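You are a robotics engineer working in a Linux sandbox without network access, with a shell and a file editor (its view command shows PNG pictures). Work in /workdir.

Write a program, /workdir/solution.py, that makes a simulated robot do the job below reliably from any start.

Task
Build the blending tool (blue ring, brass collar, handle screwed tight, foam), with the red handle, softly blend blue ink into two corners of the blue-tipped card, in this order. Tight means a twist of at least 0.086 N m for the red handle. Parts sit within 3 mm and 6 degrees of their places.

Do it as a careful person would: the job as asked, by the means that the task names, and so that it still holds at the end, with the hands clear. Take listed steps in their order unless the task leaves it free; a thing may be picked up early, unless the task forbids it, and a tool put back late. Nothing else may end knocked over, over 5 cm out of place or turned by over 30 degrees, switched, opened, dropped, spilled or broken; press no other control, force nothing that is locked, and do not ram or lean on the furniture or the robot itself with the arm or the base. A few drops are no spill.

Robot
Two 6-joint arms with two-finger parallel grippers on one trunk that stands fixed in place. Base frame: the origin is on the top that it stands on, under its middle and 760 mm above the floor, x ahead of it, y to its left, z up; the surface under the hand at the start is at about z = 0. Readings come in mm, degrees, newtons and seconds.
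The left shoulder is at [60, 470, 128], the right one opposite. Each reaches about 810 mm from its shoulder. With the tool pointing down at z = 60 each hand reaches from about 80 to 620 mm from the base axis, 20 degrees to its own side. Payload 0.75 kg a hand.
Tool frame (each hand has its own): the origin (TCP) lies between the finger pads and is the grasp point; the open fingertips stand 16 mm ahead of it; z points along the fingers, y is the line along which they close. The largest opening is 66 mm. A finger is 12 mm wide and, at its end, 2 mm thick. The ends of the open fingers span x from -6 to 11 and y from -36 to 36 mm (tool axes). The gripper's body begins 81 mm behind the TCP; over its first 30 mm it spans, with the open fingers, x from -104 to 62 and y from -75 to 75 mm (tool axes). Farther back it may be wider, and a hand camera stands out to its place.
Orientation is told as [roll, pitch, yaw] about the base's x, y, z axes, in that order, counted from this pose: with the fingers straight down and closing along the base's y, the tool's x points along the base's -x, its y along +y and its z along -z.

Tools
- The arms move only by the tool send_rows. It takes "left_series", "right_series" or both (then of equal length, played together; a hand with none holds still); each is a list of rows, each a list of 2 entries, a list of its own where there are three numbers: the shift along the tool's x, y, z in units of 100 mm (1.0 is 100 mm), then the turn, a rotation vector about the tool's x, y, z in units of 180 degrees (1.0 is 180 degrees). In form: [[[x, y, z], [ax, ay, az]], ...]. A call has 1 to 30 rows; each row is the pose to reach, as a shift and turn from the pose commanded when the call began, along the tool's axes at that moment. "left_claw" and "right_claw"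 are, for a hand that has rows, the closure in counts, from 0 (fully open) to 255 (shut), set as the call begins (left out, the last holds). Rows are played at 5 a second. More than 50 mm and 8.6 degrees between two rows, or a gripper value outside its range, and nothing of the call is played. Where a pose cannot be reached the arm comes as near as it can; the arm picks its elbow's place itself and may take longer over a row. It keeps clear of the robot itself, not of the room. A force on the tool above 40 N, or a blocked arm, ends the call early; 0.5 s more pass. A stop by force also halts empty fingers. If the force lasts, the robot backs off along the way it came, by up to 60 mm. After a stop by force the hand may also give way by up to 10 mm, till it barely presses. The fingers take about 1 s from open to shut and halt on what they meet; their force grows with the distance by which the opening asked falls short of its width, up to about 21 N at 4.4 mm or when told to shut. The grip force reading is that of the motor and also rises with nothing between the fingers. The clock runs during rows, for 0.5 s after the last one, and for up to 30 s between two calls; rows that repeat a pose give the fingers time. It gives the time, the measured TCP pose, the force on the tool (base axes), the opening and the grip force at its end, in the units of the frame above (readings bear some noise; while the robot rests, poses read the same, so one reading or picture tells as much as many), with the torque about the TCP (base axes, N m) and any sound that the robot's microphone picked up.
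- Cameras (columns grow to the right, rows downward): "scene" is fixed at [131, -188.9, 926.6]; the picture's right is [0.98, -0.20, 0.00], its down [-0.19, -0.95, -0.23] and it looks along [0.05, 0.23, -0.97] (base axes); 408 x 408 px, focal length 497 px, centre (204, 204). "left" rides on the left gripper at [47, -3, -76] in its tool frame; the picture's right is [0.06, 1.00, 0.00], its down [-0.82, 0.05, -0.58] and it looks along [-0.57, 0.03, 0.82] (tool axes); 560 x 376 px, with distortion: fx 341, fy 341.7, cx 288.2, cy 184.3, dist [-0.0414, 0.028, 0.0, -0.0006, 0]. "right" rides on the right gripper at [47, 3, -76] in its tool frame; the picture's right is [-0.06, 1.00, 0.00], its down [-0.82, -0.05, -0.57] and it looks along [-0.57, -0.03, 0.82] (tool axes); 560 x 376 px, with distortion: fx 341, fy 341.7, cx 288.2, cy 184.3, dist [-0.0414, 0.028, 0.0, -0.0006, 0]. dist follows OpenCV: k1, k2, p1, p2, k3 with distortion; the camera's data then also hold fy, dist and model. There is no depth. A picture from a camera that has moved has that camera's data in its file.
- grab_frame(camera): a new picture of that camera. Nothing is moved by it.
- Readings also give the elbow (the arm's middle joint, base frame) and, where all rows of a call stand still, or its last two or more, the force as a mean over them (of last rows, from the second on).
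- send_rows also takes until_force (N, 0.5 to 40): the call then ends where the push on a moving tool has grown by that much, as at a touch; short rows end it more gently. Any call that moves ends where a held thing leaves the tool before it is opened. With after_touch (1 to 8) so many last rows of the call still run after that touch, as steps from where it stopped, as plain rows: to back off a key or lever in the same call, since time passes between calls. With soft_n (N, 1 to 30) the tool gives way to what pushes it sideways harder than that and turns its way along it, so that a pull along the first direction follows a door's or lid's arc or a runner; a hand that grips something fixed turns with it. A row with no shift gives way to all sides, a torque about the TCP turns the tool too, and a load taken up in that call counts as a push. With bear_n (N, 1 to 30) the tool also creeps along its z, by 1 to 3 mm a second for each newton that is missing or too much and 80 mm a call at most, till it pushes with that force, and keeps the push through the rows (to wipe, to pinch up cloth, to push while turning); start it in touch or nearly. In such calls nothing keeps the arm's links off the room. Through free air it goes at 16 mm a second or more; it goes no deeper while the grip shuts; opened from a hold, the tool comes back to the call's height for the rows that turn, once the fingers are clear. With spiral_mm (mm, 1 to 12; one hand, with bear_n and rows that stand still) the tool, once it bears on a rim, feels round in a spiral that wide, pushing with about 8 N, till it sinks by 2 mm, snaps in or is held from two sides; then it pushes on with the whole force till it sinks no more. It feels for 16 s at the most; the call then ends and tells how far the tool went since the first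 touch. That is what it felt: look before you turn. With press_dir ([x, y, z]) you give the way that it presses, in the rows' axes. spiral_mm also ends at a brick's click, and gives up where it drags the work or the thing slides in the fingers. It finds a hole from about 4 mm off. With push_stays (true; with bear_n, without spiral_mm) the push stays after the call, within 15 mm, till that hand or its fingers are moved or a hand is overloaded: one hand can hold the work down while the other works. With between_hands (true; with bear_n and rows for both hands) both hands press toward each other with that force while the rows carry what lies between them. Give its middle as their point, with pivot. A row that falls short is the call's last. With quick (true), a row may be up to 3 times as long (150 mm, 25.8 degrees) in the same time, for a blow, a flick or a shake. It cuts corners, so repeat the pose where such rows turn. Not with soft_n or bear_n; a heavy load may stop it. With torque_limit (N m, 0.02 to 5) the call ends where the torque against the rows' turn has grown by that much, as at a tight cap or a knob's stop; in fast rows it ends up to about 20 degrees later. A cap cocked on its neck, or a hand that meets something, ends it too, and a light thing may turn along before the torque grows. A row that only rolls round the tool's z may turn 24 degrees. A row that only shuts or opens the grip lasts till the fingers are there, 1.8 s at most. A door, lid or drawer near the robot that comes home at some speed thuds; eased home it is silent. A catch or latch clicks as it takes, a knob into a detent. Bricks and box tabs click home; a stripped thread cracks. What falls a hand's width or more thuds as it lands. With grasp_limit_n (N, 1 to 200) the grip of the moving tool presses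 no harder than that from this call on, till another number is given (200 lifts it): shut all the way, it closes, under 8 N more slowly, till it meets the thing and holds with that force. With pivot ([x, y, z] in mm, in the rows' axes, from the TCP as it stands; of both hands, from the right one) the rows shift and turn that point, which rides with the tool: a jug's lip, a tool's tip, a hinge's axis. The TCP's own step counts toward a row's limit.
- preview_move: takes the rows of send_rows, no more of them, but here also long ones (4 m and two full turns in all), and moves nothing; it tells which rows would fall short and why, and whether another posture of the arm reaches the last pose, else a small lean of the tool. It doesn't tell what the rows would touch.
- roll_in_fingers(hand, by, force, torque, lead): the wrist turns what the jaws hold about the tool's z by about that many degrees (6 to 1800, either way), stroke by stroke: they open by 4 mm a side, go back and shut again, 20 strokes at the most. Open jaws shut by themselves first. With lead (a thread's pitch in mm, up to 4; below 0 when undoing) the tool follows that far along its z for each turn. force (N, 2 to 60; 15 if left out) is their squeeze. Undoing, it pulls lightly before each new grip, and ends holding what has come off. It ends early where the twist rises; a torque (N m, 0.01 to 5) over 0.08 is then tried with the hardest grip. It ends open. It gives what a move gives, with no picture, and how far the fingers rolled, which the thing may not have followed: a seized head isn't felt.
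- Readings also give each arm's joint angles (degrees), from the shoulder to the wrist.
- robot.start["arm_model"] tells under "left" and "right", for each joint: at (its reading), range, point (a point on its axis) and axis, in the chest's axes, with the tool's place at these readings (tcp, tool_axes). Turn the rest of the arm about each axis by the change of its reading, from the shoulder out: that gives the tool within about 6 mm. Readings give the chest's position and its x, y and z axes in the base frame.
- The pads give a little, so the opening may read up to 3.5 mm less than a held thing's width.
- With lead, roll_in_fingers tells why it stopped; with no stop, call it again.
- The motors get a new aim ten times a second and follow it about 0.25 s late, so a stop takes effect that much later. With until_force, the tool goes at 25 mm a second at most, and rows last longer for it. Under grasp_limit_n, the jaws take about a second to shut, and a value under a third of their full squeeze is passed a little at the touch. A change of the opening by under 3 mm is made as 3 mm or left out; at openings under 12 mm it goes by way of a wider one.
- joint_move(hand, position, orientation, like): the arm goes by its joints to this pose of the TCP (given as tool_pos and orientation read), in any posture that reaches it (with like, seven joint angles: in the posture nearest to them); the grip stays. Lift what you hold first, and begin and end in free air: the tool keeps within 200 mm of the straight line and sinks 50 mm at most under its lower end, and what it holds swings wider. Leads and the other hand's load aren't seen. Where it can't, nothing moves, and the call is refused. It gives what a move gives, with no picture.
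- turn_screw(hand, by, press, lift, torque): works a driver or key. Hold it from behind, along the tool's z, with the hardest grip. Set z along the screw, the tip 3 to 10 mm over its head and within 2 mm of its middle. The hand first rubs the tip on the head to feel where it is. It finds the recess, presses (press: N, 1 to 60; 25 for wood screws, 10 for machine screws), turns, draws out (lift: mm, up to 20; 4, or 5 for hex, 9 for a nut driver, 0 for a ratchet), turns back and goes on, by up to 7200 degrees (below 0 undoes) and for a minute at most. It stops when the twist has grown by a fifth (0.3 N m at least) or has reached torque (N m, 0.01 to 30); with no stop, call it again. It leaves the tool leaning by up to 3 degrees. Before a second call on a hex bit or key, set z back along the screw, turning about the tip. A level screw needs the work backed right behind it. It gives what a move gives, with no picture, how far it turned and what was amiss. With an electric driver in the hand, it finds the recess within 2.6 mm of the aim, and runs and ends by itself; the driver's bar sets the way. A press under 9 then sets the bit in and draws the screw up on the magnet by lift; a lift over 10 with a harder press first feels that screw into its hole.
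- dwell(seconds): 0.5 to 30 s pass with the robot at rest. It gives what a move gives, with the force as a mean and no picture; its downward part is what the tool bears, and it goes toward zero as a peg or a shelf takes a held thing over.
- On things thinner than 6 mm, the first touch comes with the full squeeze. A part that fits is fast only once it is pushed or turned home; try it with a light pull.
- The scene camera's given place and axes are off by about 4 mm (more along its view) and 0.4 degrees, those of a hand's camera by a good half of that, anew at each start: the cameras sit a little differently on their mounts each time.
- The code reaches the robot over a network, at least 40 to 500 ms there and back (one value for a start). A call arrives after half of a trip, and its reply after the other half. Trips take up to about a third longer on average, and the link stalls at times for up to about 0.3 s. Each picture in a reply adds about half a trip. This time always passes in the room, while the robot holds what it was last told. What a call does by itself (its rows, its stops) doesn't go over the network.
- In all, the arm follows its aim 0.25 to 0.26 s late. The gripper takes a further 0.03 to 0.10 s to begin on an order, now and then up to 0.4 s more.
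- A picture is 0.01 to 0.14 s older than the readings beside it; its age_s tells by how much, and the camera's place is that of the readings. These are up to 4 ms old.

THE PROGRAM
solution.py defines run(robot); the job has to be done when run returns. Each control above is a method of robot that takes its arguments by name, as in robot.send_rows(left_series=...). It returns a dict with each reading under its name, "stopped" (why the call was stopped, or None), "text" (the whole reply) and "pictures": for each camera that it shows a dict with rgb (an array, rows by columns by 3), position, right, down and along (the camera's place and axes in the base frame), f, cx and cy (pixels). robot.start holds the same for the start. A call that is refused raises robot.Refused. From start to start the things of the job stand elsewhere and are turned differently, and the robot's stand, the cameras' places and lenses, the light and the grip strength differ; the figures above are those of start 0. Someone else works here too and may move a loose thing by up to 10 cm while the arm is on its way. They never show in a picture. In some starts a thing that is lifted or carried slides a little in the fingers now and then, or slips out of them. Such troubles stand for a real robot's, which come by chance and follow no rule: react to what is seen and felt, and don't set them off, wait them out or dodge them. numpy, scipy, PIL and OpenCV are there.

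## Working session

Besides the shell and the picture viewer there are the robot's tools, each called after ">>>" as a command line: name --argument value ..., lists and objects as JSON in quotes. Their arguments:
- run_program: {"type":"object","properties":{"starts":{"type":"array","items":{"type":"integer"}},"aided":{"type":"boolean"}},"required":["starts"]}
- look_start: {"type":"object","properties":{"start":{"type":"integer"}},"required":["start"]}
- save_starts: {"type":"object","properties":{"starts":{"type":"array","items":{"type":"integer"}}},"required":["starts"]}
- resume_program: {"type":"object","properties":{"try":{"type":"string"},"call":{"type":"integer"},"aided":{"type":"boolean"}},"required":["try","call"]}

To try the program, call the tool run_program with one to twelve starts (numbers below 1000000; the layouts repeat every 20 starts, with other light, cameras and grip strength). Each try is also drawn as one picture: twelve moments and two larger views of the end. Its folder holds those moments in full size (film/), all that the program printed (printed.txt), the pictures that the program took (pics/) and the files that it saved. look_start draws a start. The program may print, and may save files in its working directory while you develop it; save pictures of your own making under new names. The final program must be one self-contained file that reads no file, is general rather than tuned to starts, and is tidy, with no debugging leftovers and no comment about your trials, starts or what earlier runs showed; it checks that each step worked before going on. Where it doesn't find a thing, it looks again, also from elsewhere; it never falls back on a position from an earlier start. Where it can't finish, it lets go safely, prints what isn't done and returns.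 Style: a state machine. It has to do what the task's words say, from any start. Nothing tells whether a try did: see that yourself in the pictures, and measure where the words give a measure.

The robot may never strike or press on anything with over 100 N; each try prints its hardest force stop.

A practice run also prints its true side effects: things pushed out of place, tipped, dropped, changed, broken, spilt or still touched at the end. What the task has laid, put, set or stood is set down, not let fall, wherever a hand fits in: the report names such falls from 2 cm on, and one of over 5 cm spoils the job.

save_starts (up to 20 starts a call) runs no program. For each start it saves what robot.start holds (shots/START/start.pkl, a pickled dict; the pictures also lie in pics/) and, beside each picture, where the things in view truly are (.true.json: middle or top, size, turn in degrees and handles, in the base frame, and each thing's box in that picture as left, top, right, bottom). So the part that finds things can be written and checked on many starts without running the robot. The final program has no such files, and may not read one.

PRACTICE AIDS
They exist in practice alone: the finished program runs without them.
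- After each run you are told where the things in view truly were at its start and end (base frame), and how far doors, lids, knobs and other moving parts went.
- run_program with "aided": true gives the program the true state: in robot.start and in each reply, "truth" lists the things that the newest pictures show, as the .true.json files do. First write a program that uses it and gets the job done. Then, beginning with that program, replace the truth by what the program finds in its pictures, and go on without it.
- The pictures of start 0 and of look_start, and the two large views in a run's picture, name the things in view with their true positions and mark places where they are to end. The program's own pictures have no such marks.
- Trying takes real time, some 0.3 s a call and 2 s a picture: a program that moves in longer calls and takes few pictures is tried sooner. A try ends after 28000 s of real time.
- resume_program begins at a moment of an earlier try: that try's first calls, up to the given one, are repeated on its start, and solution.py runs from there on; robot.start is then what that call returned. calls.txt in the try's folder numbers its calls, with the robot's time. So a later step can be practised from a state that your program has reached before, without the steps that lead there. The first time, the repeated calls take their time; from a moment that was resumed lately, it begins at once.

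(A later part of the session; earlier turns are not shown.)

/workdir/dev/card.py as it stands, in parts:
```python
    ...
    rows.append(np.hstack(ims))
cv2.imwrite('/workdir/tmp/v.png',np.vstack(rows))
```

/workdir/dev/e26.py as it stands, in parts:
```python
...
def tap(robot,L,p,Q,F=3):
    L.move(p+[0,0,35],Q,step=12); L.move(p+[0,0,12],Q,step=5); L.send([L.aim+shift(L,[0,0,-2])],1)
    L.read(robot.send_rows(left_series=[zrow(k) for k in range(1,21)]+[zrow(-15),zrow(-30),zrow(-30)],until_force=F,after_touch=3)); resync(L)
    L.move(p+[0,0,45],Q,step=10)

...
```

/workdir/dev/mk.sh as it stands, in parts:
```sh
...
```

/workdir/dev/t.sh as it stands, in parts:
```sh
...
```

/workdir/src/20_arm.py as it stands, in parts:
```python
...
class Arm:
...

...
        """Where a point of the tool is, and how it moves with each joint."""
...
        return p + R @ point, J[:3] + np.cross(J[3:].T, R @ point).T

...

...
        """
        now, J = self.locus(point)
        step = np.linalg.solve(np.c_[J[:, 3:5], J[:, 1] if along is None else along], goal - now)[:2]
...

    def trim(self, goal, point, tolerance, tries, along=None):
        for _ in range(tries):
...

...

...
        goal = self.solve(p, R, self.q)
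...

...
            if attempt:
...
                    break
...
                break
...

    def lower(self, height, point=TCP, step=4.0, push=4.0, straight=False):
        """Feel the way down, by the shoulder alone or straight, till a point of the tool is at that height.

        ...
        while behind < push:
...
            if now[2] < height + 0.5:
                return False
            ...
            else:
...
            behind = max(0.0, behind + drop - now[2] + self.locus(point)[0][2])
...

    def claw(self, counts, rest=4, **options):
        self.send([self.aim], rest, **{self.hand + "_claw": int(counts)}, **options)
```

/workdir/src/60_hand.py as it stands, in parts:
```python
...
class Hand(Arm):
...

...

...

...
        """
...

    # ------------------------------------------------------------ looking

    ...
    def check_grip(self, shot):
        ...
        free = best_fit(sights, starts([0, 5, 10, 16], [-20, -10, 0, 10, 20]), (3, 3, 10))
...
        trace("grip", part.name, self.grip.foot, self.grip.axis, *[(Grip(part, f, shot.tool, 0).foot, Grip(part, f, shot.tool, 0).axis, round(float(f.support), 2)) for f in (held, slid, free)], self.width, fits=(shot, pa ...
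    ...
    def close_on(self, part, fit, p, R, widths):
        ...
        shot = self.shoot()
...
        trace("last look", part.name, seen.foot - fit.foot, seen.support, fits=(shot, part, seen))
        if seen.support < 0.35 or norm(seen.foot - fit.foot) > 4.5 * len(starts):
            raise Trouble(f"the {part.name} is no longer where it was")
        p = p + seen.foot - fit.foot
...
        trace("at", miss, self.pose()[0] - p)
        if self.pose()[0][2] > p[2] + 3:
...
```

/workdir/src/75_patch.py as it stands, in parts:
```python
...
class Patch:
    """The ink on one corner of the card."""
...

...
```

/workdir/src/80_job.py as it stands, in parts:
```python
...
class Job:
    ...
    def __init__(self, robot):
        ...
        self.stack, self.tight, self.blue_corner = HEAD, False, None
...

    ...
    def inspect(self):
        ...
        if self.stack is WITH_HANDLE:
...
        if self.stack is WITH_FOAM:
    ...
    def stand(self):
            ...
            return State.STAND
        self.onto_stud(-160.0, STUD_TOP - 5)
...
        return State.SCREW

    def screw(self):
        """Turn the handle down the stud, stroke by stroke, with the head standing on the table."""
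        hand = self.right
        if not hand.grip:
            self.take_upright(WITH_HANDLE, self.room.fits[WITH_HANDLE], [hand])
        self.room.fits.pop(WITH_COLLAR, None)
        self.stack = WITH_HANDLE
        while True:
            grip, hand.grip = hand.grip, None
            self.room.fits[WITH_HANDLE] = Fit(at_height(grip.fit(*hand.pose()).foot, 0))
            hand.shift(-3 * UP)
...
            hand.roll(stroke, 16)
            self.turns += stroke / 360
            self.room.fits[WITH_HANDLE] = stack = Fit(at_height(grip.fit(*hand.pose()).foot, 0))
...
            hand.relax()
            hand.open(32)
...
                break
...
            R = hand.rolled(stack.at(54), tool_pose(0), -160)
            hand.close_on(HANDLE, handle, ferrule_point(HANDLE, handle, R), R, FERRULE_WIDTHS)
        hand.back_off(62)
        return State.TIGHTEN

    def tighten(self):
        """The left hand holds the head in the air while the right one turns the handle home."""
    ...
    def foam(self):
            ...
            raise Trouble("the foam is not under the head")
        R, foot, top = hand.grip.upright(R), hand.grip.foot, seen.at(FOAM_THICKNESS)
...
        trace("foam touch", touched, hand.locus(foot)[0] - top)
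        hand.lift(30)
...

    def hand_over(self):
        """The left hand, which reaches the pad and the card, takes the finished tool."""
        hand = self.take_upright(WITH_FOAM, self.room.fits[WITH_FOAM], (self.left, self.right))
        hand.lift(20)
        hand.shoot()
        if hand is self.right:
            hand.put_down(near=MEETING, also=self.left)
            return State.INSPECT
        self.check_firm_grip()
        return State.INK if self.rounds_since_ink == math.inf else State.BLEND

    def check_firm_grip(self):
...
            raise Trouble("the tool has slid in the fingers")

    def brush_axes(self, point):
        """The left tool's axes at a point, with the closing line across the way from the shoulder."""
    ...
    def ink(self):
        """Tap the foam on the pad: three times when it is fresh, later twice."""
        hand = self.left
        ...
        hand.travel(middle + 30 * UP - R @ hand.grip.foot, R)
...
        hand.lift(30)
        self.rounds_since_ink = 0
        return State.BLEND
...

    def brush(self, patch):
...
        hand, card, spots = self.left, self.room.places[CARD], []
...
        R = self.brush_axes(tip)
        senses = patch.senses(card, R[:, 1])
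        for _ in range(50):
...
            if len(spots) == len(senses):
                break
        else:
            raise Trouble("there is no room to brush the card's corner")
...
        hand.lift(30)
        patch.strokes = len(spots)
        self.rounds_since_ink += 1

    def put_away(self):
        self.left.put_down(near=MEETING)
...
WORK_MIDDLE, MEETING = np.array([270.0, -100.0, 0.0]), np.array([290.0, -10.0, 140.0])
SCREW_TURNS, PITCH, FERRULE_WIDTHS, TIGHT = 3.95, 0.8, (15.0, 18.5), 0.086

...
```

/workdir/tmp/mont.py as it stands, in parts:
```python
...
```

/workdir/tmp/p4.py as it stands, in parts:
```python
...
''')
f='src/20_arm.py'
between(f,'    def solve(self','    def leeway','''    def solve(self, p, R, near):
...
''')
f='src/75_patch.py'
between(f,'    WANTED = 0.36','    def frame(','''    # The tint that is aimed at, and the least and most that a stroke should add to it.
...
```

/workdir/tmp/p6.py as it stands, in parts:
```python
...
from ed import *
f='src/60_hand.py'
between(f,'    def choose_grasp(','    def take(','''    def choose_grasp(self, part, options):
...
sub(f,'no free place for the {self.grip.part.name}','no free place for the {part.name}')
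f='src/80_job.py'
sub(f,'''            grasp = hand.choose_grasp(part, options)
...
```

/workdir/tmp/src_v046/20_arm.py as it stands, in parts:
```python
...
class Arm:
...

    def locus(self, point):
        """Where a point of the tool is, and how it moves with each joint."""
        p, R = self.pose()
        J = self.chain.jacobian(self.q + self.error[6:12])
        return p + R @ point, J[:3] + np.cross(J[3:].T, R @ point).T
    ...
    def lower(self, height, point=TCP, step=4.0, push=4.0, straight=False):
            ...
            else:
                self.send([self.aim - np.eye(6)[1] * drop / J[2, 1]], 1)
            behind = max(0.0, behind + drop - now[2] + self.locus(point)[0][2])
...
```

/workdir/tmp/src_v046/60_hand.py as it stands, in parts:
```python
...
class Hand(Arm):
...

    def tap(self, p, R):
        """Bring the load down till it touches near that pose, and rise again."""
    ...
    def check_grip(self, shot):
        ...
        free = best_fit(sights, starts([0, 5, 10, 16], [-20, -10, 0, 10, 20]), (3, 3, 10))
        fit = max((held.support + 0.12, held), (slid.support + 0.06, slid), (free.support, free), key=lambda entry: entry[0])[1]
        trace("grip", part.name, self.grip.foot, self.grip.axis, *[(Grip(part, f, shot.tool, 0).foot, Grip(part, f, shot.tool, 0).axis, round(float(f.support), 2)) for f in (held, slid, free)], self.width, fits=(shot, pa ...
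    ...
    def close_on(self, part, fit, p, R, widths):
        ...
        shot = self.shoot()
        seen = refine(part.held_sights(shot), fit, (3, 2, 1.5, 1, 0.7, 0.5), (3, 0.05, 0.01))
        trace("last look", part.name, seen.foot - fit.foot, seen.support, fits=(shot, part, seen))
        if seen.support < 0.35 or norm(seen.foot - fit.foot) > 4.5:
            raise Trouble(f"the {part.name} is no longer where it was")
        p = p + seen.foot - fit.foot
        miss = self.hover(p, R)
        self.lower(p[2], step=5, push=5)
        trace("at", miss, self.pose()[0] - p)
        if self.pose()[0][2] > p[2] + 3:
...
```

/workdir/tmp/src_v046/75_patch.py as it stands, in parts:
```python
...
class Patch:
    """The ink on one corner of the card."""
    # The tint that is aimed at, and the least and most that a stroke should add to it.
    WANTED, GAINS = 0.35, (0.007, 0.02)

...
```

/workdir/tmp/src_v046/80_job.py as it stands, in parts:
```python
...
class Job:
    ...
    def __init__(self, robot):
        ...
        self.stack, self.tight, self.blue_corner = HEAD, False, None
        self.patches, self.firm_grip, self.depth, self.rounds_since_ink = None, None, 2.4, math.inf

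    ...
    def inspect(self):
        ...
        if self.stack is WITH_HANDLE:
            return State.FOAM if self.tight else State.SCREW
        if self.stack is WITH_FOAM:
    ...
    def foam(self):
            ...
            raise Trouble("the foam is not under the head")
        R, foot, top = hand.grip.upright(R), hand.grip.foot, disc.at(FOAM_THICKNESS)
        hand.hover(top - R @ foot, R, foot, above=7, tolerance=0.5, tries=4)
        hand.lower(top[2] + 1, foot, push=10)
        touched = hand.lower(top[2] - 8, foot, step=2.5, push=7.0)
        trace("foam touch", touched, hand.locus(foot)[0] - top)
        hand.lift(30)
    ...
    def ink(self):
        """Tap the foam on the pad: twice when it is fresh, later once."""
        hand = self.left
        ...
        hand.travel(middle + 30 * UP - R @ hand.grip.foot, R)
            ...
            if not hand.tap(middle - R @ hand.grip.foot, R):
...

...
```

```bash
cd /workdir && cat tmp/ed.py && cp -r src tmp/src_v046 && cat > tmp/e1.py <<'E'
import sys; sys.path.insert(0,'/workdir/tmp')
from ed import *
# ---- servo
between('src/20_arm.py','    def trim(self','    def lower(self','''    def steer(self, goal, point, along=None):
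        """The wrist's step that leaves a point of the tool off its goal in one direction only, and the miss that it mends.

        That direction is the one in which the shoulder moves the point, unless `along` names another.
        """
        now, J = self.locus(point)
        step = np.linalg.solve(np.c_[J[:, 3:5], J[:, 1] if along is None else along], goal - now)[:2]
        return np.r_[0, 0, 0, np.clip(step, -0.03, 0.03), 0], norm(J[:, 3:5] @ step)

    def trim(self, goal, point, tolerance, tries, along=None):
        for _ in range(tries):
            step, miss = self.steer(goal, point, along)
            if miss > tolerance:
                self.send([self.aim + 0.85 * step], 1)

    def dip(self, point=TCP, q=None):
        """The shoulder's step that lowers a point of the tool by a millimetre."""
        return -np.eye(6)[1] / self.locus(point, q)[1][2, 1]

    def hover(self, p, R, above):
        """Come to rest over a pose, at a place from where the shoulder alone can lower the tool into it."""
        goal = self.solve(p, R, self.q)
        dip = self.dip(q=goal)
        path = self.line(*self.pose(goal - (above + 6) * dip), step=7)
        self.follow(path + [goal - (above + 3) * dip, goal - above * dip])

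    def home_in(self, p, R, point, above, tolerance, tries):
        """Step down by the shoulder to `above` mm over a pose, while the wrist steers a point of the tool toward its place."""
        goal = p + R @ point
        self.hover(p, R, above + 10)
        for attempt in range(tries):
            if attempt:
                self.follow([self.q - height * self.dip(point) for height in (13, 10, 7)])
            for _ in range(12):
                step, miss = self.steer(goal, point)
                drop = self.locus(point)[0][2] - goal[2] - above
                if drop < 0.8:
                    break
                self.send([self.aim + 0.6 * step * (miss > 0.35) + min(0.7 * drop + 0.3, 3.0) * self.dip(point)], 1)
            if miss < tolerance:
                break
        return miss

''')
sub('src/20_arm.py','''    def locus(self, point):
        """Where a point of the tool is, and how it moves with each joint."""
        p, R = self.pose()
        J = self.chain.jacobian(self.q + self.error[6:12])''','''    def locus(self, point, q=None):
        """Where a point of the tool is, and how it moves with each joint."""
        p, R = self.pose(q)
        J = self.chain.jacobian((self.q if q is None else q) + self.error[6:12])''')
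sub('src/20_arm.py','''            now, J = self.locus(point)
            if now[2] < height + 0.5:''','''            now = self.locus(point)[0]
            if now[2] < height + 0.5:''')
sub('src/20_arm.py','self.send([self.aim - np.eye(6)[1] * drop / J[2, 1]], 1)','self.send([self.aim + drop * self.dip(point)], 1)')
# ---- hand
between('src/60_hand.py','    def tap(self','    # ------------------------------------------------------------ looking','''    def touch(self, p, R, push):
        """Bring the load down till it rests on something near that pose; the height of the tool there."""
        self.hover(p, R, 9)
        self.lower(p[2] + 2.5, step=5, push=15)
        if not self.lower(p[2] - 8, step=2.0, push=push):
            raise Trouble(f"the {self.grip.part.name} meets nothing")
        trace("touch", self.pose()[0] - p)
        return self.pose()[0][2]

    def stroke(self, p, R, reach, depth):
        """A light stroke over a pose that lands and leaves on the move.

        The shoulder dips while the whole arm swings along the closing line, where the load cannot tip.
        """
        middle = self.solve(p, R, self.q)
        dip, swing = self.dip(q=middle), np.eye(6)[0] * reach / (self.chain.jacobian(middle)[:3, 0] @ R[:, 1])
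        self.hover(*self.pose(middle - swing), 4)
        down = np.clip(self.pose()[0][2] - p[2] + depth, 0, 10) * dip
        onward = np.eye(6)[0] * (self.lag[int(swing[0] > 0), 0] - (self.aim - self.q)[0])
        lifted = np.eye(6)[1] * (self.lag[0, 1] - self.lag[1, 1]) - 8 * dip
        aims = [self.aim + onward + down + share * swing for share in (0.4, 1.0, 1.6)]
        trace("stroke", self.pose()[0] - self.pose(middle - swing)[0])
        self.send(aims + [aims[-1] + 0.4 * swing + lifted], 0)

''')
sub('src/60_hand.py','''        fit = max((held.support + 0.12, held), (slid.support + 0.06, slid), (free.support, free), key=lambda entry: entry[0])[1]''',
'''        trust = 0.01 if part.colour == "red" else 0.06
        fit = max((held.support + 2 * trust, held), (slid.support + trust, slid), (free.support, free), key=lambda entry: entry[0])[1]''')
sub('src/60_hand.py','''        seen = refine(part.held_sights(shot), fit, (3, 2, 1.5, 1, 0.7, 0.5), (3, 0.05, 0.01))
''','''        starts = [fit, scan([shot.unmasked()], part.shape, fit, 10, "red")] if part is HANDLE else [fit]
        seen = max((refine(part.held_sights(shot), start, (3, 2, 1.5, 1, 0.7, 0.5), (3, 0.05, 0.01)) for start in starts),
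                   key=lambda found: found.support)
''')
sub('src/60_hand.py','norm(seen.foot - fit.foot) > 4.5:','norm(seen.foot - fit.foot) > 4.5 * len(starts):')
sub('src/60_hand.py','''        miss = self.hover(p, R)
        self.lower(p[2], step=5, push=5)
''','''        miss = self.home_in(p, R, TCP, 0.5, 2.0, 2)
''')
# ---- job
sub('src/80_job.py','''        hand.hover(top - R @ foot, R, foot, above=7, tolerance=0.5, tries=4)
        hand.lower(top[2] + 1, foot, push=10)
        touched = hand.lower(top[2] - 8, foot, step=2.5, push=7.0)
''','''        miss = hand.home_in(top - R @ foot, R, foot, 2.5, 0.7, 6)
        trace("over foam", miss, hand.locus(foot)[0] - top)
        touched = hand.lower(top[2] - 5, foot, step=2.5, push=6.0)
''')
sub('src/80_job.py','hand.grip.upright(R), hand.grip.foot, disc.at(FOAM_THICKNESS)','hand.grip.upright(R), hand.grip.foot, seen.at(FOAM_THICKNESS)')
between('src/80_job.py','    def hand_over(self','    def brush_axes(self','''    def hand_over(self):
        """The left hand, which reaches the pad and the card, takes the finished tool."""
        hand = self.take_upright(WITH_FOAM, self.room.fits[WITH_FOAM], (self.left, self.right))
        hand.lift(20)
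        hand.shoot()
        if hand is self.right:
            hand.put_down(near=MEETING, also=self.left)
            return State.INSPECT
        self.check_firm_grip()
        return State.INK if self.rounds_since_ink == math.inf else State.BLEND

    def check_firm_grip(self):
        grip = self.left.grip
        if grip.foot[2] > 65 or angle_between(grip.axis, -UP) > 13 or grip.width < FERRULE_WIDTHS[0]:
            raise Trouble("the tool has slid in the fingers")

''')
sub('src/80_job.py','''        for _ in range(2 if self.rounds_since_ink == math.inf else 1):
            if not hand.tap(middle - R @ hand.grip.foot, R):
                raise Trouble("the foam does not meet the pad")
''','''        for _ in range(3 if self.rounds_since_ink == math.inf else 2):
            hand.touch(middle - R @ hand.grip.foot, R, 4.5)
        hand.lift(30)
''')
sub('src/80_job.py','twice when it is fresh, later once','three times when it is fresh, later twice')
between('src/80_job.py','    def brush(self, patch','    def put_away(self','''    def brush(self, patch):
        """Feel for the card at the corner's tip, then give the corner a round of strokes."""
        hand, card, spots = self.left, self.room.places[CARD], []
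        tip, inward = patch.frame(card)
        R = self.brush_axes(tip)
        senses = patch.senses(card, R[:, 1])
        for _ in range(50):
            spot = patch.next_spot(card)
            ends = [spot + along * R[:, 1] for along in (-Patch.REACH, Patch.REACH)]
            if all(card.beyond(end) < 7 and self.room.gap(hand.body(end - R @ hand.grip.foot, R)) > 1 for end in ends):
                spots.append(spot - R @ hand.grip.foot)
            if len(spots) == len(senses):
                break
        else:
            raise Trouble("there is no room to brush the card's corner")
        p = tip - 3 * inward - R @ hand.grip.foot
        hand.travel(p + 30 * UP, R)
        level = hand.touch(p, R, 2.5)
        trace("brush", self.depth, senses)
        for spot, sense in zip(spots, senses):
            hand.stroke(at_height(spot, level), R, sense * Patch.REACH, self.depth)
        hand.lift(30)
        patch.strokes = len(spots)
        self.rounds_since_ink += 1

''')
sub('src/75_patch.py','''    # The tint that is aimed at, and the least and most that a stroke should add to it.
    WANTED, GAINS = 0.35, (0.007, 0.02)''','''    # The tint that is aimed at, the least and most that a stroke should add to it, and half a stroke's length.
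    WANTED, GAINS, REACH = 0.35, (0.012, 0.03), 8.0''')
sub('src/80_job.py','self.patches, self.firm_grip, self.depth, self.rounds_since_ink = None, None, 2.4, math.inf','self.turns, self.patches, self.depth, self.rounds_since_ink = 0.0, None, 1.8, math.inf')
sub('src/80_job.py','''        self.onto_stud(-160.0, STUD_TOP - 5)
''','''        self.onto_stud(-160.0, STUD_TOP - 5)
        self.turns = 0.0
''')
between('src/80_job.py','    def screw(self','    def tighten(self','''    def screw(self):
        """Turn the handle down the stud, stroke by stroke, with the head standing on the table."""
        hand = self.right
        if not hand.grip:
            self.take_upright(WITH_HANDLE, self.room.fits[WITH_HANDLE], [hand])
        self.room.fits.pop(WITH_COLLAR, None)
        self.stack = WITH_HANDLE
        while True:
            grip, hand.grip = hand.grip, None
            self.room.fits[WITH_HANDLE] = Fit(at_height(grip.fit(*hand.pose()).foot, 0))
            hand.shift(-3 * UP)
            stroke = min(160 - math.degrees(hand.aim[5]), 360 * (SCREW_TURNS - self.turns))
            hand.roll(stroke, 16)
            self.turns += stroke / 360
            self.room.fits[WITH_HANDLE] = stack = Fit(at_height(grip.fit(*hand.pose()).foot, 0))
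            trace("turned", self.turns, grip.fit(*hand.pose()).foot, hand.width)
            hand.relax()
            hand.open(32)
            if self.turns > SCREW_TURNS - 0.2:
                break
            hand.roll(-160 - math.degrees(hand.aim[5]))
            handle = Fit(stack.at(COLLAR_TOP + max(0.0, 3 - PITCH * self.turns)))
            R = hand.rolled(stack.at(54), tool_pose(0), -160)
            hand.close_on(HANDLE, handle, ferrule_point(HANDLE, handle, R), R, FERRULE_WIDTHS)
        hand.back_off(62)
        return State.TIGHTEN

''')
sub('src/80_job.py','return State.FOAM if self.tight else State.SCREW','return State.FOAM if self.tight else State.TIGHTEN if self.turns > SCREW_TURNS - 0.5 else State.SCREW')
sub('src/80_job.py','SCREW_TURNS, PITCH, FERRULE_WIDTHS, TIGHT = 4.3,','SCREW_TURNS, PITCH, FERRULE_WIDTHS, TIGHT = 3.95,')
E
python tmp/e1.py; grep -n 'hover\|\.trim(' src/*.py
```

```text
def sub(f,a,b):
    f='/workdir/'+f; s=open(f).read(); assert s.count(a)==1,(f,a,s.count(a)); open(f,'w').write(s.replace(a,b))
def between(f,a,b,new):
    f='/workdir/'+f; s=open(f).read(); assert s.count(a)==1,(f,a,s.count(a)); i=s.index(a); j=s.index(b,i+1) if b else len(s); open(f,'w').write(s[:i]+new+s[j:])
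src/20_arm.py:236:    def hover(self, p, R, above):
src/20_arm.py:246:        self.hover(p, R, above + 10)
src/60_hand.py:136:        self.hover(p, R, 9)
src/60_hand.py:150:        self.hover(*self.pose(middle - swing), 4)
src/80_job.py:302:            hand.hover(goal(STUD_TOP - 1), R, foot, above=7, tolerance=0.6)
src/80_job.py:304:            miss = hand.trim(stack.at(STUD_TOP - 1), foot, 0.35, 5)
src/80_job.py:456:            left.trim(p, TCP, 1.0, 2, along=R[:, 2])
src/80_job.py:458:        left.trim(p, TCP, 0.6, 4, along=R[:, 2])
```

```bash
cd /workdir && cat > tmp/e2.py <<'E'
import sys; sys.path.insert(0,'/workdir/tmp')
from ed import *
between('src/20_arm.py','    def home_in(self','    def claw(self','''    def lower(self, height, point=TCP, step=4.0, push=4.0, toward=None, straight=False):
        """Feel the way down, by the shoulder or straight, till a point of the tool is at that height.

        Meanwhile the wrist steers the point `toward` a goal, if there is one. Tells whether it came
        to rest on something first, that is, stayed `push` mm behind its aim.
        """
        behind = 0.0
        while behind < push:
            now = self.locus(point)[0][2]
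            if now < height + 0.7:
                return False
            drop = min(step, 0.7 * (now - height) + 0.3 + 0.3 * behind)
            if straight:
                self.shift(-drop * UP)
            else:
                steering, miss = (0.0, 0.0) if toward is None else self.steer(toward, point)
                self.send([self.aim + drop * self.dip(point) + 0.6 * steering * (miss > 0.35)], 1)
            behind = max(0.0, behind + drop - now + self.locus(point)[0][2])
        return True

    def home_in(self, p, R, point, above, tolerance, tries):
        """Come down to `above` mm over a pose, again and again till a point of the tool is well in line with its place."""
        goal = p + R @ point
        self.hover(p, R, above + 10)
        for attempt in range(tries):
            if attempt:
                self.follow([self.q - height * self.dip(point) for height in (13, 10, 7)])
            blocked = self.lower(goal[2] + above, point, step=3.5, push=6, toward=goal)
            miss = self.steer(goal, point)[1]
            trace("homing", attempt, miss, self.locus(point)[0][2] - goal[2])
            if blocked or miss < tolerance:
                break
        return miss

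''')
sub('src/80_job.py','''            hand.hover(goal(STUD_TOP - 1), R, foot, above=7, tolerance=0.6)
            hand.lower(stack.at(STUD_TOP + 2)[2], foot, push=10)
            miss = hand.trim(stack.at(STUD_TOP - 1), foot, 0.35, 5)
''','''            miss = hand.home_in(goal(STUD_TOP), R, foot, 2.0, 0.5, 3)
''')
E
python tmp/e2.py
cat > dev/x1.py <<'E'

LIMIT_T,LIMIT_F=1500,3
def x_stud(self, roll, seat):
    hand, stack = self.right, self.room.fits[self.stack]
    R = self.stud_axes(stack, roll)
    goal = lambda h: stack.at(h) - R @ hand.grip.foot
    def look():
        nonlocal stack
        shot = hand.shoot()
        seen = refine(self.stack.sights([shot]), stack, (4, 3, 2, 1.5, 1, 0.7, 0.5), (3, 0.05, 0.01))
        T=ROBOT.T
        trace("stud", R.T@(seen.foot - stack.foot), seen.support, 'true', T['wooden head']['centre'], T['wooden head']['tilt'], T['red handle']['centre'], T['red handle']['tilt'], fits=(shot, self.stack, seen))
        if seen.support<0.4: raise Abort()
        stack = seen
    hand.travel(goal(STUD_TOP + 26), R); look(); R = hand.grip.upright(R)
    def off(h): return R.T @ (hand.locus(hand.grip.foot)[0] - stack.at(h))
    # policies in free air
    foot=hand.grip.foot; rng=np.random.default_rng(0)
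    for k in range(5):
        for pol in (0,1,2):
            g=stack.at(STUD_TOP+20)+np.r_[rng.uniform(-15,15,2),0]; p=g-R@foot; t0=ROBOT.t
            hand.move(p+28*UP,R,step=7)
            if pol==2: m=hand.home_in(p,R,foot,2.5,0.5,1)
            else:
                hand.hover(p,R,7); hand.trim(g,foot,0.5,3)
                if pol==1: hand.aim_fix=1; a=hand.aim.copy(); a[3:5]=(hand.q+hand.lag.mean(0))[3:5]; hand.send([a],0)
                m=hand.steer(g,foot)[1]; hand.lower(g[2]+2.5,foot,push=10)
            m1=hand.steer(g,foot)[1]; hand.lower(g[2]-0.5,foot,step=2,push=10)
            trace('pol',pol,m,m1,hand.steer(g,foot)[1],'z',hand.locus(foot)[0][2]-g[2],'t',ROBOT.t-t0)
    for mode,nudge in [('plain',(0,0)),('plain',(0,0)),('plain',(-1,0)),('spiral',(1.5,0)),('spiral',(-2,0)),('spiral',(0,1.5)),('spiral',(1,-1.5)),('spiral',(0,0)),('spiral',(2,2))]:
        hand.move(goal(STUD_TOP + 26), R, step=7); look(); R = hand.grip.upright(R); foot=hand.grip.foot
        t0=ROBOT.t
        miss=hand.home_in(goal(STUD_TOP)+R[:,:2]@nudge,R,foot,2.0,0.5,3 if mode=='plain' else 1)
        trace('##',mode,nudge,'over',off(STUD_TOP))
        if mode=='plain': look(); trace('over2',off(STUD_TOP))
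        hand.lower(stack.at(STUD_TOP - 5)[2], foot, step=1.8, push=3.5 if mode=='plain' else 2.0)
        trace('rest',off(STUD_TOP))
        if mode=='spiral' and off(STUD_TOP)[2]<2.5:
            r=ROBOT.send_rows(right_series=[[[0,0,0],[0,0,0]]]*3,bear_n=5,spiral_mm=4)
            hand.read(r); trace('TEXT',r['stopped'],[l for l in r['text'].split('\n') if not l.startswith(('left_','right_','chest','truth'))][:6],r['right_ft_force'])
            hand.aim=hand.q+hand.lag.mean(0); hand.aim[1]=hand.q[1]+hand.lag[1,1]+0.008
            trace('after',off(STUD_TOP),'t',ROBOT.t-t0,'lagtab',np.degrees(hand.lag.mean(0)))
        look(); trace('in contact',off(STUD_TOP))
    hand.move(goal(STUD_TOP + 26), R, step=7); look()
    raise Abort()
_run=run
def run(robot):
    global RESUME
    if robot.start['time_s']<450: RESUME='046_start45/ck145'; Job.onto_stud=x_stud
    else: RESUME='046_start44/ck382'
    _load=load
    def load2(n,r):
        o=_load(n,r); o[2].turns=4.0; o[2].depth=1.8; o[2].failures.clear(); return o
    globals()['load']=load2
    _run(robot)
E
sh dev/mk.sh "" dev/x1.py; cat dev/fake.py | head -50; grep -n '^145\|^382' runs/046_start45/calls.txt runs/046_start44/calls.txt | cut -c1-200; sed -n 143,147p runs/046_start45/calls.txt | cut -c1-150
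```

```text
# ideal robot without pictures, for dry runs of motion code
import pickle,numpy as np
from scipy.spatial.transform import Rotation
class Fake:
    class Refused(Exception): pass
    def __init__(s,S,k=2):
        s.S=S; s.start=pickle.load(open(f'/workdir/shots/{k}/start.pkl','rb')); s.c={h:S.Chain(s.start,h) for h in('left','right')}; s.q={h:c.home.copy() for h,c in s.c.items()}; s.w={'left':66,'right':66}
    def reply(s):
        o={'stopped':None,'text':'','time_s':0}
        for h,c in s.c.items():
            p,R=c.forward(s.q[h]); o[h+'_tool_pos']=p; o[h+'_orientation']=Rotation.from_matrix(R@s.S.TOOL_DOWN).as_euler('xyz',degrees=True); o[h+'_joint angles']=np.insert(np.degrees(s.q[h]),2,0); o[h+'_width']=s.w[h]; o[h+'_moment']=np.zeros(3)
        return o
    def dwell(s,**k): return s.reply()
    def send_rows(s,**k):
        for h,c in s.c.items():
            p,R=c.forward(s.q[h])
            for d,w in k.get(h+'_series',[]): s.q[h]=c.inverse(p+R@np.array(d)*100,R@s.S.turn(np.array(w)*np.pi),s.q[h])
        return s.reply()
runs/046_start45/calls.txt:145:145 280.6 s grab_frame
runs/046_start45/calls.txt:382:382 669.5 s send_rows
runs/046_start44/calls.txt:145:145 283.7 s send_rows
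runs/046_start44/calls.txt:382:382 660.4 s grab_frame
143 276.5 s grab_frame
144 280.3 s send_rows
145 280.6 s grab_frame
146 285.0 s send_rows
147 285.3 s grab_frame
```

```bash
cd /workdir && sed -i "s/if robot.start\['time_s'\]<450:/if [t for t in robot.start['truth'] if t['name']=='wooden head'][0]['centre'][1]>-100:/" dev/x1.py && sh dev/mk.sh "" dev/x1.py && cat > tmp/t16.py <<'E'
import sys,os; os.environ['TRACE']='1'; sys.path.insert(0,'/workdir/dev')
import s as S
from s import *
from fake import Fake
F=Fake(S,4); n,T,job=load('runs/046_start44/ck453.pkl',F)
h=job.left; F.q['left']=h.aim.copy(); F.w['left']=16.5; h.lag*=0; h.read(F.reply())
R=job.brush_axes(np.array([300,100,0.])); p=np.array([300,100,0.5])-R@h.grip.foot
h.travel(p+30*UP,R); print(h.home_in(p,R,h.grip.foot,2.5,.7,3))
_s=F.send_rows
def sr(**k):
    c=F.c['left']; p0,R0=c.forward(F.q['left']); q=F.q['left']
    out=[]
    for d,w in k['left_series']:
        q=c.inverse(p0+R0@np.array(d)*100,R0@turn(np.array(w)*np.pi),q); out.append(R.T@(h.locus(h.grip.foot,q)[0]-[300,100,.5]))
    print(np.array(out).round(1).tolist()); return _s(**k)
F.send_rows=sr
h.stroke(p,R,8,2); h.stroke(p+[10,5,0],R,-8,2)
try: h.touch(p,R,2.5)
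except Trouble as t: print(t)
E
python tmp/t16.py
```

```text
homing 0 0.06 2.41
0.059078051791039865
[[-1.6, -4.0, -6.0], [-2.5, -8.1, -9.8], [-1.7, -8.1, -6.7], [-0.9, -8.1, -3.7], [-0.9, -8.1, -3.7], [-0.9, -8.1, -3.7]]
stroke [ 0.4  -0.59  4.19]
[[0.8, -4.8, 2.4], [0.8, 0.0, 2.4], [0.8, 4.9, 2.4], [-1.4, 8.1, -5.6]]
[[-2.5, 13.7, -7.8], [-3.6, 19.3, -9.8], [-2.8, 19.2, -6.7], [-2.0, 19.2, -3.7], [-2.0, 19.2, -3.7], [-2.0, 19.2, -3.7]]
stroke [ 0.4  -0.56  4.15]
[[-0.3, 15.9, 2.5], [-0.5, 11.1, 2.5], [-0.5, 6.3, 2.5], [-2.8, 3.0, -5.5]]
[[-3.4, 1.5, -10.2], [-3.9, -0.0, -14.8], [-3.1, -0.0, -11.8], [-2.3, -0.0, -8.7], [-2.3, -0.0, -8.7], [-2.3, -0.0, -8.7]]
[[-1.0, -0.0, -3.8], [-1.0, -0.0, -3.8]]
[[-0.6, -0.0, -2.3], [-0.6, -0.0, -2.3]]
[[-0.0, -0.0, -0.3], [-0.0, -0.0, -0.3]]
[[0.6, 0.0, 1.7], [0.6, 0.0, 1.7]]
[[1.2, 0.0, 3.7], [1.2, 0.0, 3.7]]
[[1.8, 0.0, 5.7], [1.8, 0.0, 5.7]]
[[2.4, 0.0, 7.7], [2.4, 0.0, 7.7]]
[[2.6, 0.0, 8.5], [2.6, 0.0, 8.5]]
the tool with the foam meets nothing
```

>>> resume_program --try "046_start45" --call 145 --aided true

```text
start 45: the program ran to its end; ended at 547 s after 169 calls; force stops 0; side effects: none; picture: runs/047_start45/film.png
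truly, at the start (base frame, mm): wooden head middle [239.0, -52.0, 22.0], turned 94.0 degrees; blue ring middle [324.0, -68.0, 4.0], turned -31.0 degrees; brass collar middle [330.0, -143.0, 4.0], turned 45.0 degrees; fresh foam disc middle [220.0, -130.0, 12.0], turned -96.0 degrees; red handle middle [181.0, -43.0, 9.0], turned 164.0 degrees; white card with a blue corner middle [289.0, 177.0, 1.0], its own corners [[220.0, 231.0, 0.0], [219.0, 123.0, 0.0], [359.0, 122.0, 0.0], [359.0, 230.0, 0.0]], 100% lying open; blue foam pad middle [342.0, 99.0, 19.0], turned -84.0 degrees; blending tool for blue ink middle [303.0, 94.0, 13.0], turned -84.0 degrees; rubber roller middle [335.0, -270.0, 16.0], turned to 1.8 degrees (shut 0.0, open 360.0); heat tool switch middle [355.0, -386.0, 55.0], turned to -12.0 degrees (shut -12.0, open 12.0); black ink pad lid middle [504.0, 35.0, 12.0], turned -106.0 degrees; ink roller middle [267.0, -270.0, 7.0], turned -90.0 degrees; black ink pad middle [504.0, 35.0, 8.0], turned -106.0 degrees; craft heat tool middle [296.0, -385.0, 25.0], turned -90.0 degrees; teal ink pad lid middle [500.0, 160.0, 12.0], turned -87.0 degrees; teal ink pad middle [500.0, 160.0, 8.0], turned -87.0 degrees
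truly, at the end (base frame, mm): wooden head middle [242.0, -50.0, 51.0], turned 93.0 degrees; blue ring middle [242.0, -50.0, 53.0], turned -24.0 degrees; brass collar middle [242.0, -49.0, 61.0], turned 84.0 degrees; fresh foam disc middle [220.0, -130.0, 12.0], turned -96.0 degrees; red handle middle [241.0, -50.0, 96.0], turned 96.0 degrees; white card with a blue corner middle [289.0, 177.0, 1.0], its own corners [[220.0, 231.0, 0.0], [219.0, 123.0, 0.0], [359.0, 122.0, 0.0], [359.0, 230.0, 0.0]], 100% lying open; blending parts board middle [191.0, -153.0, 9.0], turned 84.0 degrees; blending tool for blue ink middle [303.0, 94.0, 13.0], turned -84.0 degrees; blue foam pad middle [342.0, 99.0, 19.0], turned -84.0 degrees; ink roller middle [267.0, -270.0, 7.0], turned -90.0 degrees; rubber stamp middle [505.0, -100.0, 12.0], turned -76.0 degrees; black ink pad lid middle [504.0, 35.0, 12.0], turned -106.0 degrees; black ink pad middle [504.0, 35.0, 8.0], turned -106.0 degrees; blue ink pad lid middle [349.0, 350.0, 7.0], turned -59.0 degrees; star stamp middle [505.0, -190.0, 12.0], turned -117.0 degrees; blue ink pad middle [264.0, 298.0, 8.0], turned -53.0 degrees
truly, parts that move: rubber roller turns from 0 (shut) to 360 (open) degrees: 1.8 at the start, 1.8 to 1.8 on the way, 1.8 at the end; heat tool switch turns from -12 (shut) to 12 (open) degrees: -12 at the start, -12 to -12 on the way, -12 at the end; mister trigger turns from 0 (shut) to 22 (open) degrees: -0 at the start, -0 to -0 on the way, -0 at the end
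```

>>> resume_program --try "046_start44" --call 382 --aided true

```text
start 44: the program ran to its end; ended at 1538 s after 442 calls; force stops 0; side effects: kit collar is still touched; picture: runs/048_start44/film.png
truly, at the start (base frame, mm): wooden head middle [300.0, -142.0, 22.0], turned -148.0 degrees; blue ring middle [216.0, -159.0, 4.0], turned 146.0 degrees; brass collar middle [356.0, -286.0, 4.0], turned 115.0 degrees; fresh foam disc middle [287.0, -238.0, 12.0], turned -91.0 degrees; red handle middle [184.0, -278.0, 9.0], turned -176.0 degrees; white card with a blue corner middle [289.0, 77.0, 1.0], its own corners [[220.0, 131.0, 0.0], [219.0, 23.0, 0.0], [359.0, 22.0, 0.0], [359.0, 130.0, 0.0]], 100% lying open; white gift tag blank middle [435.0, 430.0, 1.0], its own corners [[396.0, 461.0, 0.0], [390.0, 408.0, 0.0], [475.0, 399.0, 0.0], [480.0, 452.0, 0.0]], 100% lying open; kraft gift tag blank middle [432.0, 520.0, 1.0], its own corners [[387.0, 543.0, 0.0], [392.0, 489.0, 0.0], [477.0, 497.0, 0.0], [472.0, 550.0, 0.0]], 100% lying open; blank white card middle [275.0, 425.0, 1.0], its own corners [[203.0, 475.0, 0.0], [208.0, 367.0, 0.0], [348.0, 375.0, 0.0], [342.0, 483.0, 0.0]], 100% lying open; cream card middle [270.0, 565.0, 1.0], its own corners [[202.0, 621.0, 0.0], [198.0, 513.0, 0.0], [338.0, 509.0, 0.0], [342.0, 616.0, 0.0]], 100% lying open; scrap card with trial dabs middle [458.0, 630.0, 1.0], its own corners [[381.0, 674.0, 0.0], [396.0, 567.0, 0.0], [535.0, 586.0, 0.0], [520.0, 693.0, 0.0]], 100% lying open; spare blending tool middle [585.0, 400.0, 36.0], turned -90.0 degrees; red ink pad lid middle [500.0, 305.0, 12.0], turned -79.0 degrees; red ink pad middle [500.0, 305.0, 8.0], turned -79.0 degrees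; heat tool switch middle [355.0, -486.0, 55.0], turned to -12.0 degrees (shut -12.0, open 12.0); rubber roller middle [334.0, -370.0, 16.0], turned to 1.8 degrees (shut 0.0, open 360.0)
truly, at the end (base frame, mm): wooden head middle [210.0, 218.0, 74.0], turned 174.0 degrees; blue ring middle [210.0, 218.0, 76.0], turned 105.0 degrees; brass collar middle [211.0, 218.0, 84.0], turned 103.0 degrees; fresh foam disc middle [209.0, 218.0, 50.0], turned -23.0 degrees; red handle middle [210.0, 218.0, 116.0], turned -22.0 degrees; white card with a blue corner middle [279.0, 103.0, 1.0], its own corners [[232.0, 177.0, 0.0], [195.0, 76.0, 0.0], [327.0, 29.0, 0.0], [363.0, 130.0, 0.0]], 100% lying open; blue ink pad middle [207.0, 219.0, 8.0], turned -58.0 degrees; blue ink pad lid middle [297.0, 264.0, 7.0], turned -63.0 degrees; heat tool switch middle [355.0, -486.0, 55.0], turned to -12.0 degrees (shut -12.0, open 12.0); blank white card middle [275.0, 425.0, 1.0], its own corners [[203.0, 475.0, 0.0], [208.0, 367.0, 0.0], [348.0, 375.0, 0.0], [342.0, 483.0, 0.0]], 100% lying open; craft heat tool middle [296.0, -485.0, 25.0], turned -90.0 degrees; blending tool for blue ink middle [303.0, -6.0, 13.0], turned -84.0 degrees; blue foam pad middle [342.0, -1.0, 19.0], turned -84.0 degrees; embosser lever middle [267.0, -690.0, 115.0], turned to -0.0 degrees (shut 0.0, open 33.0); rubber roller middle [334.0, -370.0, 16.0], turned to 1.8 degrees (shut 0.0, open 360.0); ink roller middle [267.0, -370.0, 7.0], turned -90.0 degrees
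truly, parts that move: heat tool switch turns from -12 (shut) to 12 (open) degrees: -12 at the start, -12 to -12 on the way, -12 at the end; rubber roller turns from 0 (shut) to 360 (open) degrees: 1.8 at the start, 1.8 to 1.8 on the way, 1.8 at the end; embosser die slides from 0 (shut) to 8 (open) mm: -0 at the start, -0 to -0 on the way, -0 at the end; embosser lever turns from 0 (shut) to 33 (open) degrees: -0 at the start, -0 to -0 on the way, -0 at the end
```

```bash
cd /workdir; sh dev/t.sh 047 | grep -v '^grip\|^homing' | sed -n '/^stud/,$p' | cut -c1-420
```

```text
stud [-0.15 0.17 0.] 0.75 true [242.0,-51.0,22.0] 0 [241.0,-50.0,99.0] 0 #6
pol 0 0.40 1.64 1.11 z -1.14 t 12.70
pol 1 1.69 2.33 2.18 z -0.36 t 13.70
pol 2 0.44 0.44 0.20 z -0.58 t 9.20
pol 0 0.47 0.13 1.14 z -0.96 t 7.90
pol 1 0.26 0.25 0.82 z -0.31 t 9.80
pol 2 0.13 0.13 0.53 z -1.99 t 11.60
pol 0 1.48 1.74 2.79 z -2.03 t 13.70
pol 1 0.62 0.46 0.49 z -0.42 t 12.70
pol 2 0.37 0.37 0.37 z -0.20 t 8.90
pol 0 1.70 1.70 0.97 z -2.37 t 12.50
pol 1 0.43 0.27 0.58 z -1.24 t 11.30
pol 2 0.83 0.83 1.68 z -0.36 t 9.00
pol 0 0.27 0.82 1.12 z -0.22 t 7.90
pol 1 0.88 1.30 1.30 z 0.17 t 12.20
pol 2 0.72 0.72 1.20 z -0.64 t 10.20
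stud [0.03 -0.24 -0.] 0.75 true [242.0,-51.0,22.0] 0 [242.0,-50.0,99.0] 0 #8
## plain (0,0) over [0.22 -0.49 -2.53]
stud [-0.31 0.05 0.] 0.59 true [242.0,-51.0,22.0] 0 [243.0,-49.0,74.0] 1 #10
over2 [2.29 -0.31 -2.36]
rest [-1.28 0.21 4.91]
stud [0.21 0.03 0.] 0.57 true [242.0,-51.0,22.0] 1 [242.0,-50.0,66.0] 1 #12
in contact [0.38 -0.22 4.75]
stud [0.15 0.51 0.] 0.28 true [242.0,-50.0,51.0] 0 [241.0,-50.0,96.0] 0 #14
ABORT
```

```bash
cd /workdir && sh dev/t.sh 048 | grep -v '^grip\|^stroke\|^examine\|^grasp' | sed -E 's/ring\[.*ndle/ndle/' | cut -c1-150
```

```text
== FOAM call 382 t660 p73 head[304,-153,22]t0y114 ndle[304,-153,63]t0y-84 disc[287,-238,12]t180y-91
last look tool [-0.06 -0.14 -0.02] 0.73 #1
homing 0 0.73 -0.73
at 0.73 [-0.41 -0.75 -0.73]
width 16.50
foam seen [0.42 0.01 -0.] 0.81 #3
homing 0 0.39 0.38
over foam 0.39 [0.48 0.03 0.38]
foam touch True [-0.45 -0.15 -3.12]
put tool with the foam -0.12 [220.28 -39.58 59.53] [-0. -0.02 -1.] tilt 0.00
sunk True [0.47 0.4 -2.97]
== INSPECT call 419 t721 p77 head[223,-35,28]t0y147 ndle[223,-35,69]t0y-50 disc[223,-35,3]t180y-51
== HAND_OVER call 424 t729 p79 head[223,-35,28]t0y147 ndle[223,-35,69]t0y-50 disc[223,-35,3]t180y-51
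last look tool with the foam [-0.2 -0.33 -0.] 0.72 #5
homing 0 1.29 1.13
at 1.29 [-1.09 0.48 1.13]
width 16.30
== INK call 434 t758 p81 head[222,-34,41]t1y147 ndle[222,-34,82]t1y-51 disc[222,-33,16]t179y-51
watch open ink pad [209.49 214. 5.] 122.21 1.00 #9
touch [0.12 -0.35 0.09]
touch [1.59 -1.98 -0.65]
touch [0.02 0.15 -1.34]
== BLEND call 464 t810 p83 head[208,219,74]t0y176 ndle[208,219,116]t0y-21 disc[207,219,49]t180y-22
corners [(-0.0,([218.19,17.97,0.5])),(-0.0,([359.58,123.74,0.5])),(-2.0,([219.9 ,125.96,0.5]))]
watch blue-tipped card [288.65 71.07 0.5] 179.00 1.00 #12
tint 0 0.00 [0.0,0.0] 0
touch [0.03 0.97 -1.07]
brush 1.80 [1,-1,1,-1,1,-1,1,-1]
== BLEND call 491 t864 p85 head[217,43,56]t0y163 ndle[217,43,98]t0y-34 disc[217,44,32]t180y-34
watch blue-tipped card [287.25 95.84 0.5] 164.51 1.00 #15
tint 0 nan [nan,nan] 1
watch blue-tipped card [286.83 96.14 0.5] 164.57 1.00 #18
tint 0 0.10 [0.08,0.1] 1
touch [-0.25 0.31 -0.54]
brush 1.80 [-1,1,-1,1,-1,1,-1,1]
== BLEND call 523 t930 p89 head[230,87,58]t0y165 ndle[230,87,100]t0y-32 disc[230,88,34]t179y-32
watch blue-tipped card [281.36 96.08 0.5] 163.41 1.00 #21
tint 0 0.23 [0.23,0.18] 2
touch [0.34 0.58 -0.76]
brush 1.80 [1,-1,1,-1,1,-1,1,-1]
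== BLEND call 551 t983 p91 head[217,78,57]t1y163 ndle[217,77,98]t1y-34 disc[217,78,32]t179y-35
watch blue-tipped card [276.95 93.01 0.5] 161.55 1.00 #24
tint 0 0.30 [0.29,0.3] 3
== INK call 555 t991 p93 head[299,145,104]t1y175 ndle[298,146,145]t1y-23 disc[299,144,79]t179y-23
watch open ink pad [209.3 214.43 5.] 122.12 0.99 #27
touch [0.55 0.38 0.39]
touch [0.14 -0.1 0.19]
== BLEND call 575 t1028 p95 head[209,218,75]t0y175 ndle[209,219,117]t0y-22 disc[208,218,51]t180y-23
watch blue-tipped card [277.14 93.04 0.5] 161.53 1.00 #30
tint 0 0.25 [0.25,0.24] 0
touch [0.9 0.33 -0.99]
brush 1.80 [1,-1,1,1,1,-1,1,-1]
== BLEND call 603 t1082 p97 head[218,68,55]t1y162 ndle[218,67,96]t1y-35 disc[217,68,30]t179y-36
watch blue-tipped card [289.8 102.12 0.5] 161.30 1.00 #33
tint 0 0.36 [0.33,0.36] 1
== BLEND call 607 t1092 p99 head[294,144,105]t2y174 ndle[294,145,146]t2y-23 disc[294,143,80]t178y-23
watch blue-tipped card [289.75 102.06 0.5] 161.19 1.00 #36
tint 2 0.00 [0.0,0.0] 1
touch [0.18 1.13 -1.12]
brush 1.80 [1,-1,1,-1,1,-1,1,-1]
== BLEND call 635 t1148 p101 head[366,125,58]t1y-174 ndle[367,124,99]t1y-11 disc[366,125,33]t179y-12
watch blue-tipped card [286.09 101.37 0.5] 160.14 1.00 #39
tint 2 0.07 [0.01,0.07] 2
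== INK call 639 t1158 p103 head[377,215,104]t2y-156 ndle[376,216,146]t2y7 disc[377,215,80]t178y6
watch open ink pad [209.19 215.03 5.] 121.20 1.00 #42
touch [1. 0.24 0.1]
touch [0.38 0.06 0.]
== BLEND call 659 t1198 p105 head[209,219,75]t0y175 ndle[209,219,116]t0y-22 disc[208,219,50]t180y-23
watch blue-tipped card [286.01 101.26 0.5] 160.17 1.00 #45
tint 2 0.08 [0.08,0.01] 0
touch [-0.46 0.79 -0.75]
brush 1.80 [1,-1,1,-1,1,-1,1,-1]
== BLEND call 687 t1252 p107 head[364,122,57]t0y-175 ndle[363,122,99]t0y-12 disc[363,122,32]t180y-13
watch blue-tipped card [285.34 100.17 0.5] 160.08 1.00 #48
tint 2 0.16 [0.16,0.11] 1
touch [-0.82 0.4 -0.68]
brush 2.50 [1,-1,1,-1,1,-1,1,-1]
== BLEND call 715 t1307 p109 head[346,106,58]t0y-175 ndle[346,106,99]t0y-12 disc[346,107,33]t180y-13
watch blue-tipped card [282.95 96.36 0.5] 158.94 1.00 #51
tint 2 0.25 [0.25,0.18] 2
== INK call 719 t1317 p111 head[374,211,103]t2y-156 ndle[373,212,145]t2y7 disc[374,211,79]t178y6
watch open ink pad [209.16 214.92 5.] 121.15 1.00 #54
touch [-0.33 -0.23 -0.24]
touch [2.51 -1.88 -0.23]
== BLEND call 739 t1356 p113 head[211,216,76]t0y174 ndle[211,216,117]t0y-22 disc[211,216,51]t180y-23
watch blue-tipped card [283.16 96.22 0.5] 159.01 1.00 #57
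tint 2 0.25 [0.25,0.24] 0
touch [-0.06 1.42 -0.86]
brush 2.50 [1,-1,1,1,1,-1,1,-1]
== BLEND call 767 t1411 p115 head[337,107,58]t0y-176 ndle[337,107,100]t0y-13 disc[336,107,34]t180y-13
watch blue-tipped card [299.53 106.52 0.5] 161.89 1.00 #60
tint 2 0.30 [0.29,0.3] 1
touch [-0.19 1.01 -0.97]
brush 3.20 [-1,1,-1,-1]
== BLEND call 788 t1450 p117 head[373,121,58]t0y-173 ndle[373,121,100]t0y-10 disc[372,121,34]t180y-11
watch blue-tipped card [291.46 92.76 0.5] 158.90 0.49 #63
== BLEND call 799 t1481 p122 head[275,410,192]t7y144 ndle[275,405,234]t7y-53 disc[275,413,168]t173y-54
watch blue-tipped card [279. 97.35 0.5] 159.43 1.00 #69
tint 2 0.33 [nan,0.33] 2
== INK call 803 t1496 p124 head[429,86,97]t2y113 ndle[429,88,138]t2y-83 disc[428,86,72]t178y-84
watch open ink pad [209.51 215.05 5.] 121.56 1.00 #72
touch [-0.59 0.78 -0.07]
touch [1.19 -1.74 0.11]
== BLEND call 824 t1538 p126 head[210,218,74]t0y174 ndle[210,218,116]t0y-22 disc[209,218,50]t179y-23
ABORT
```

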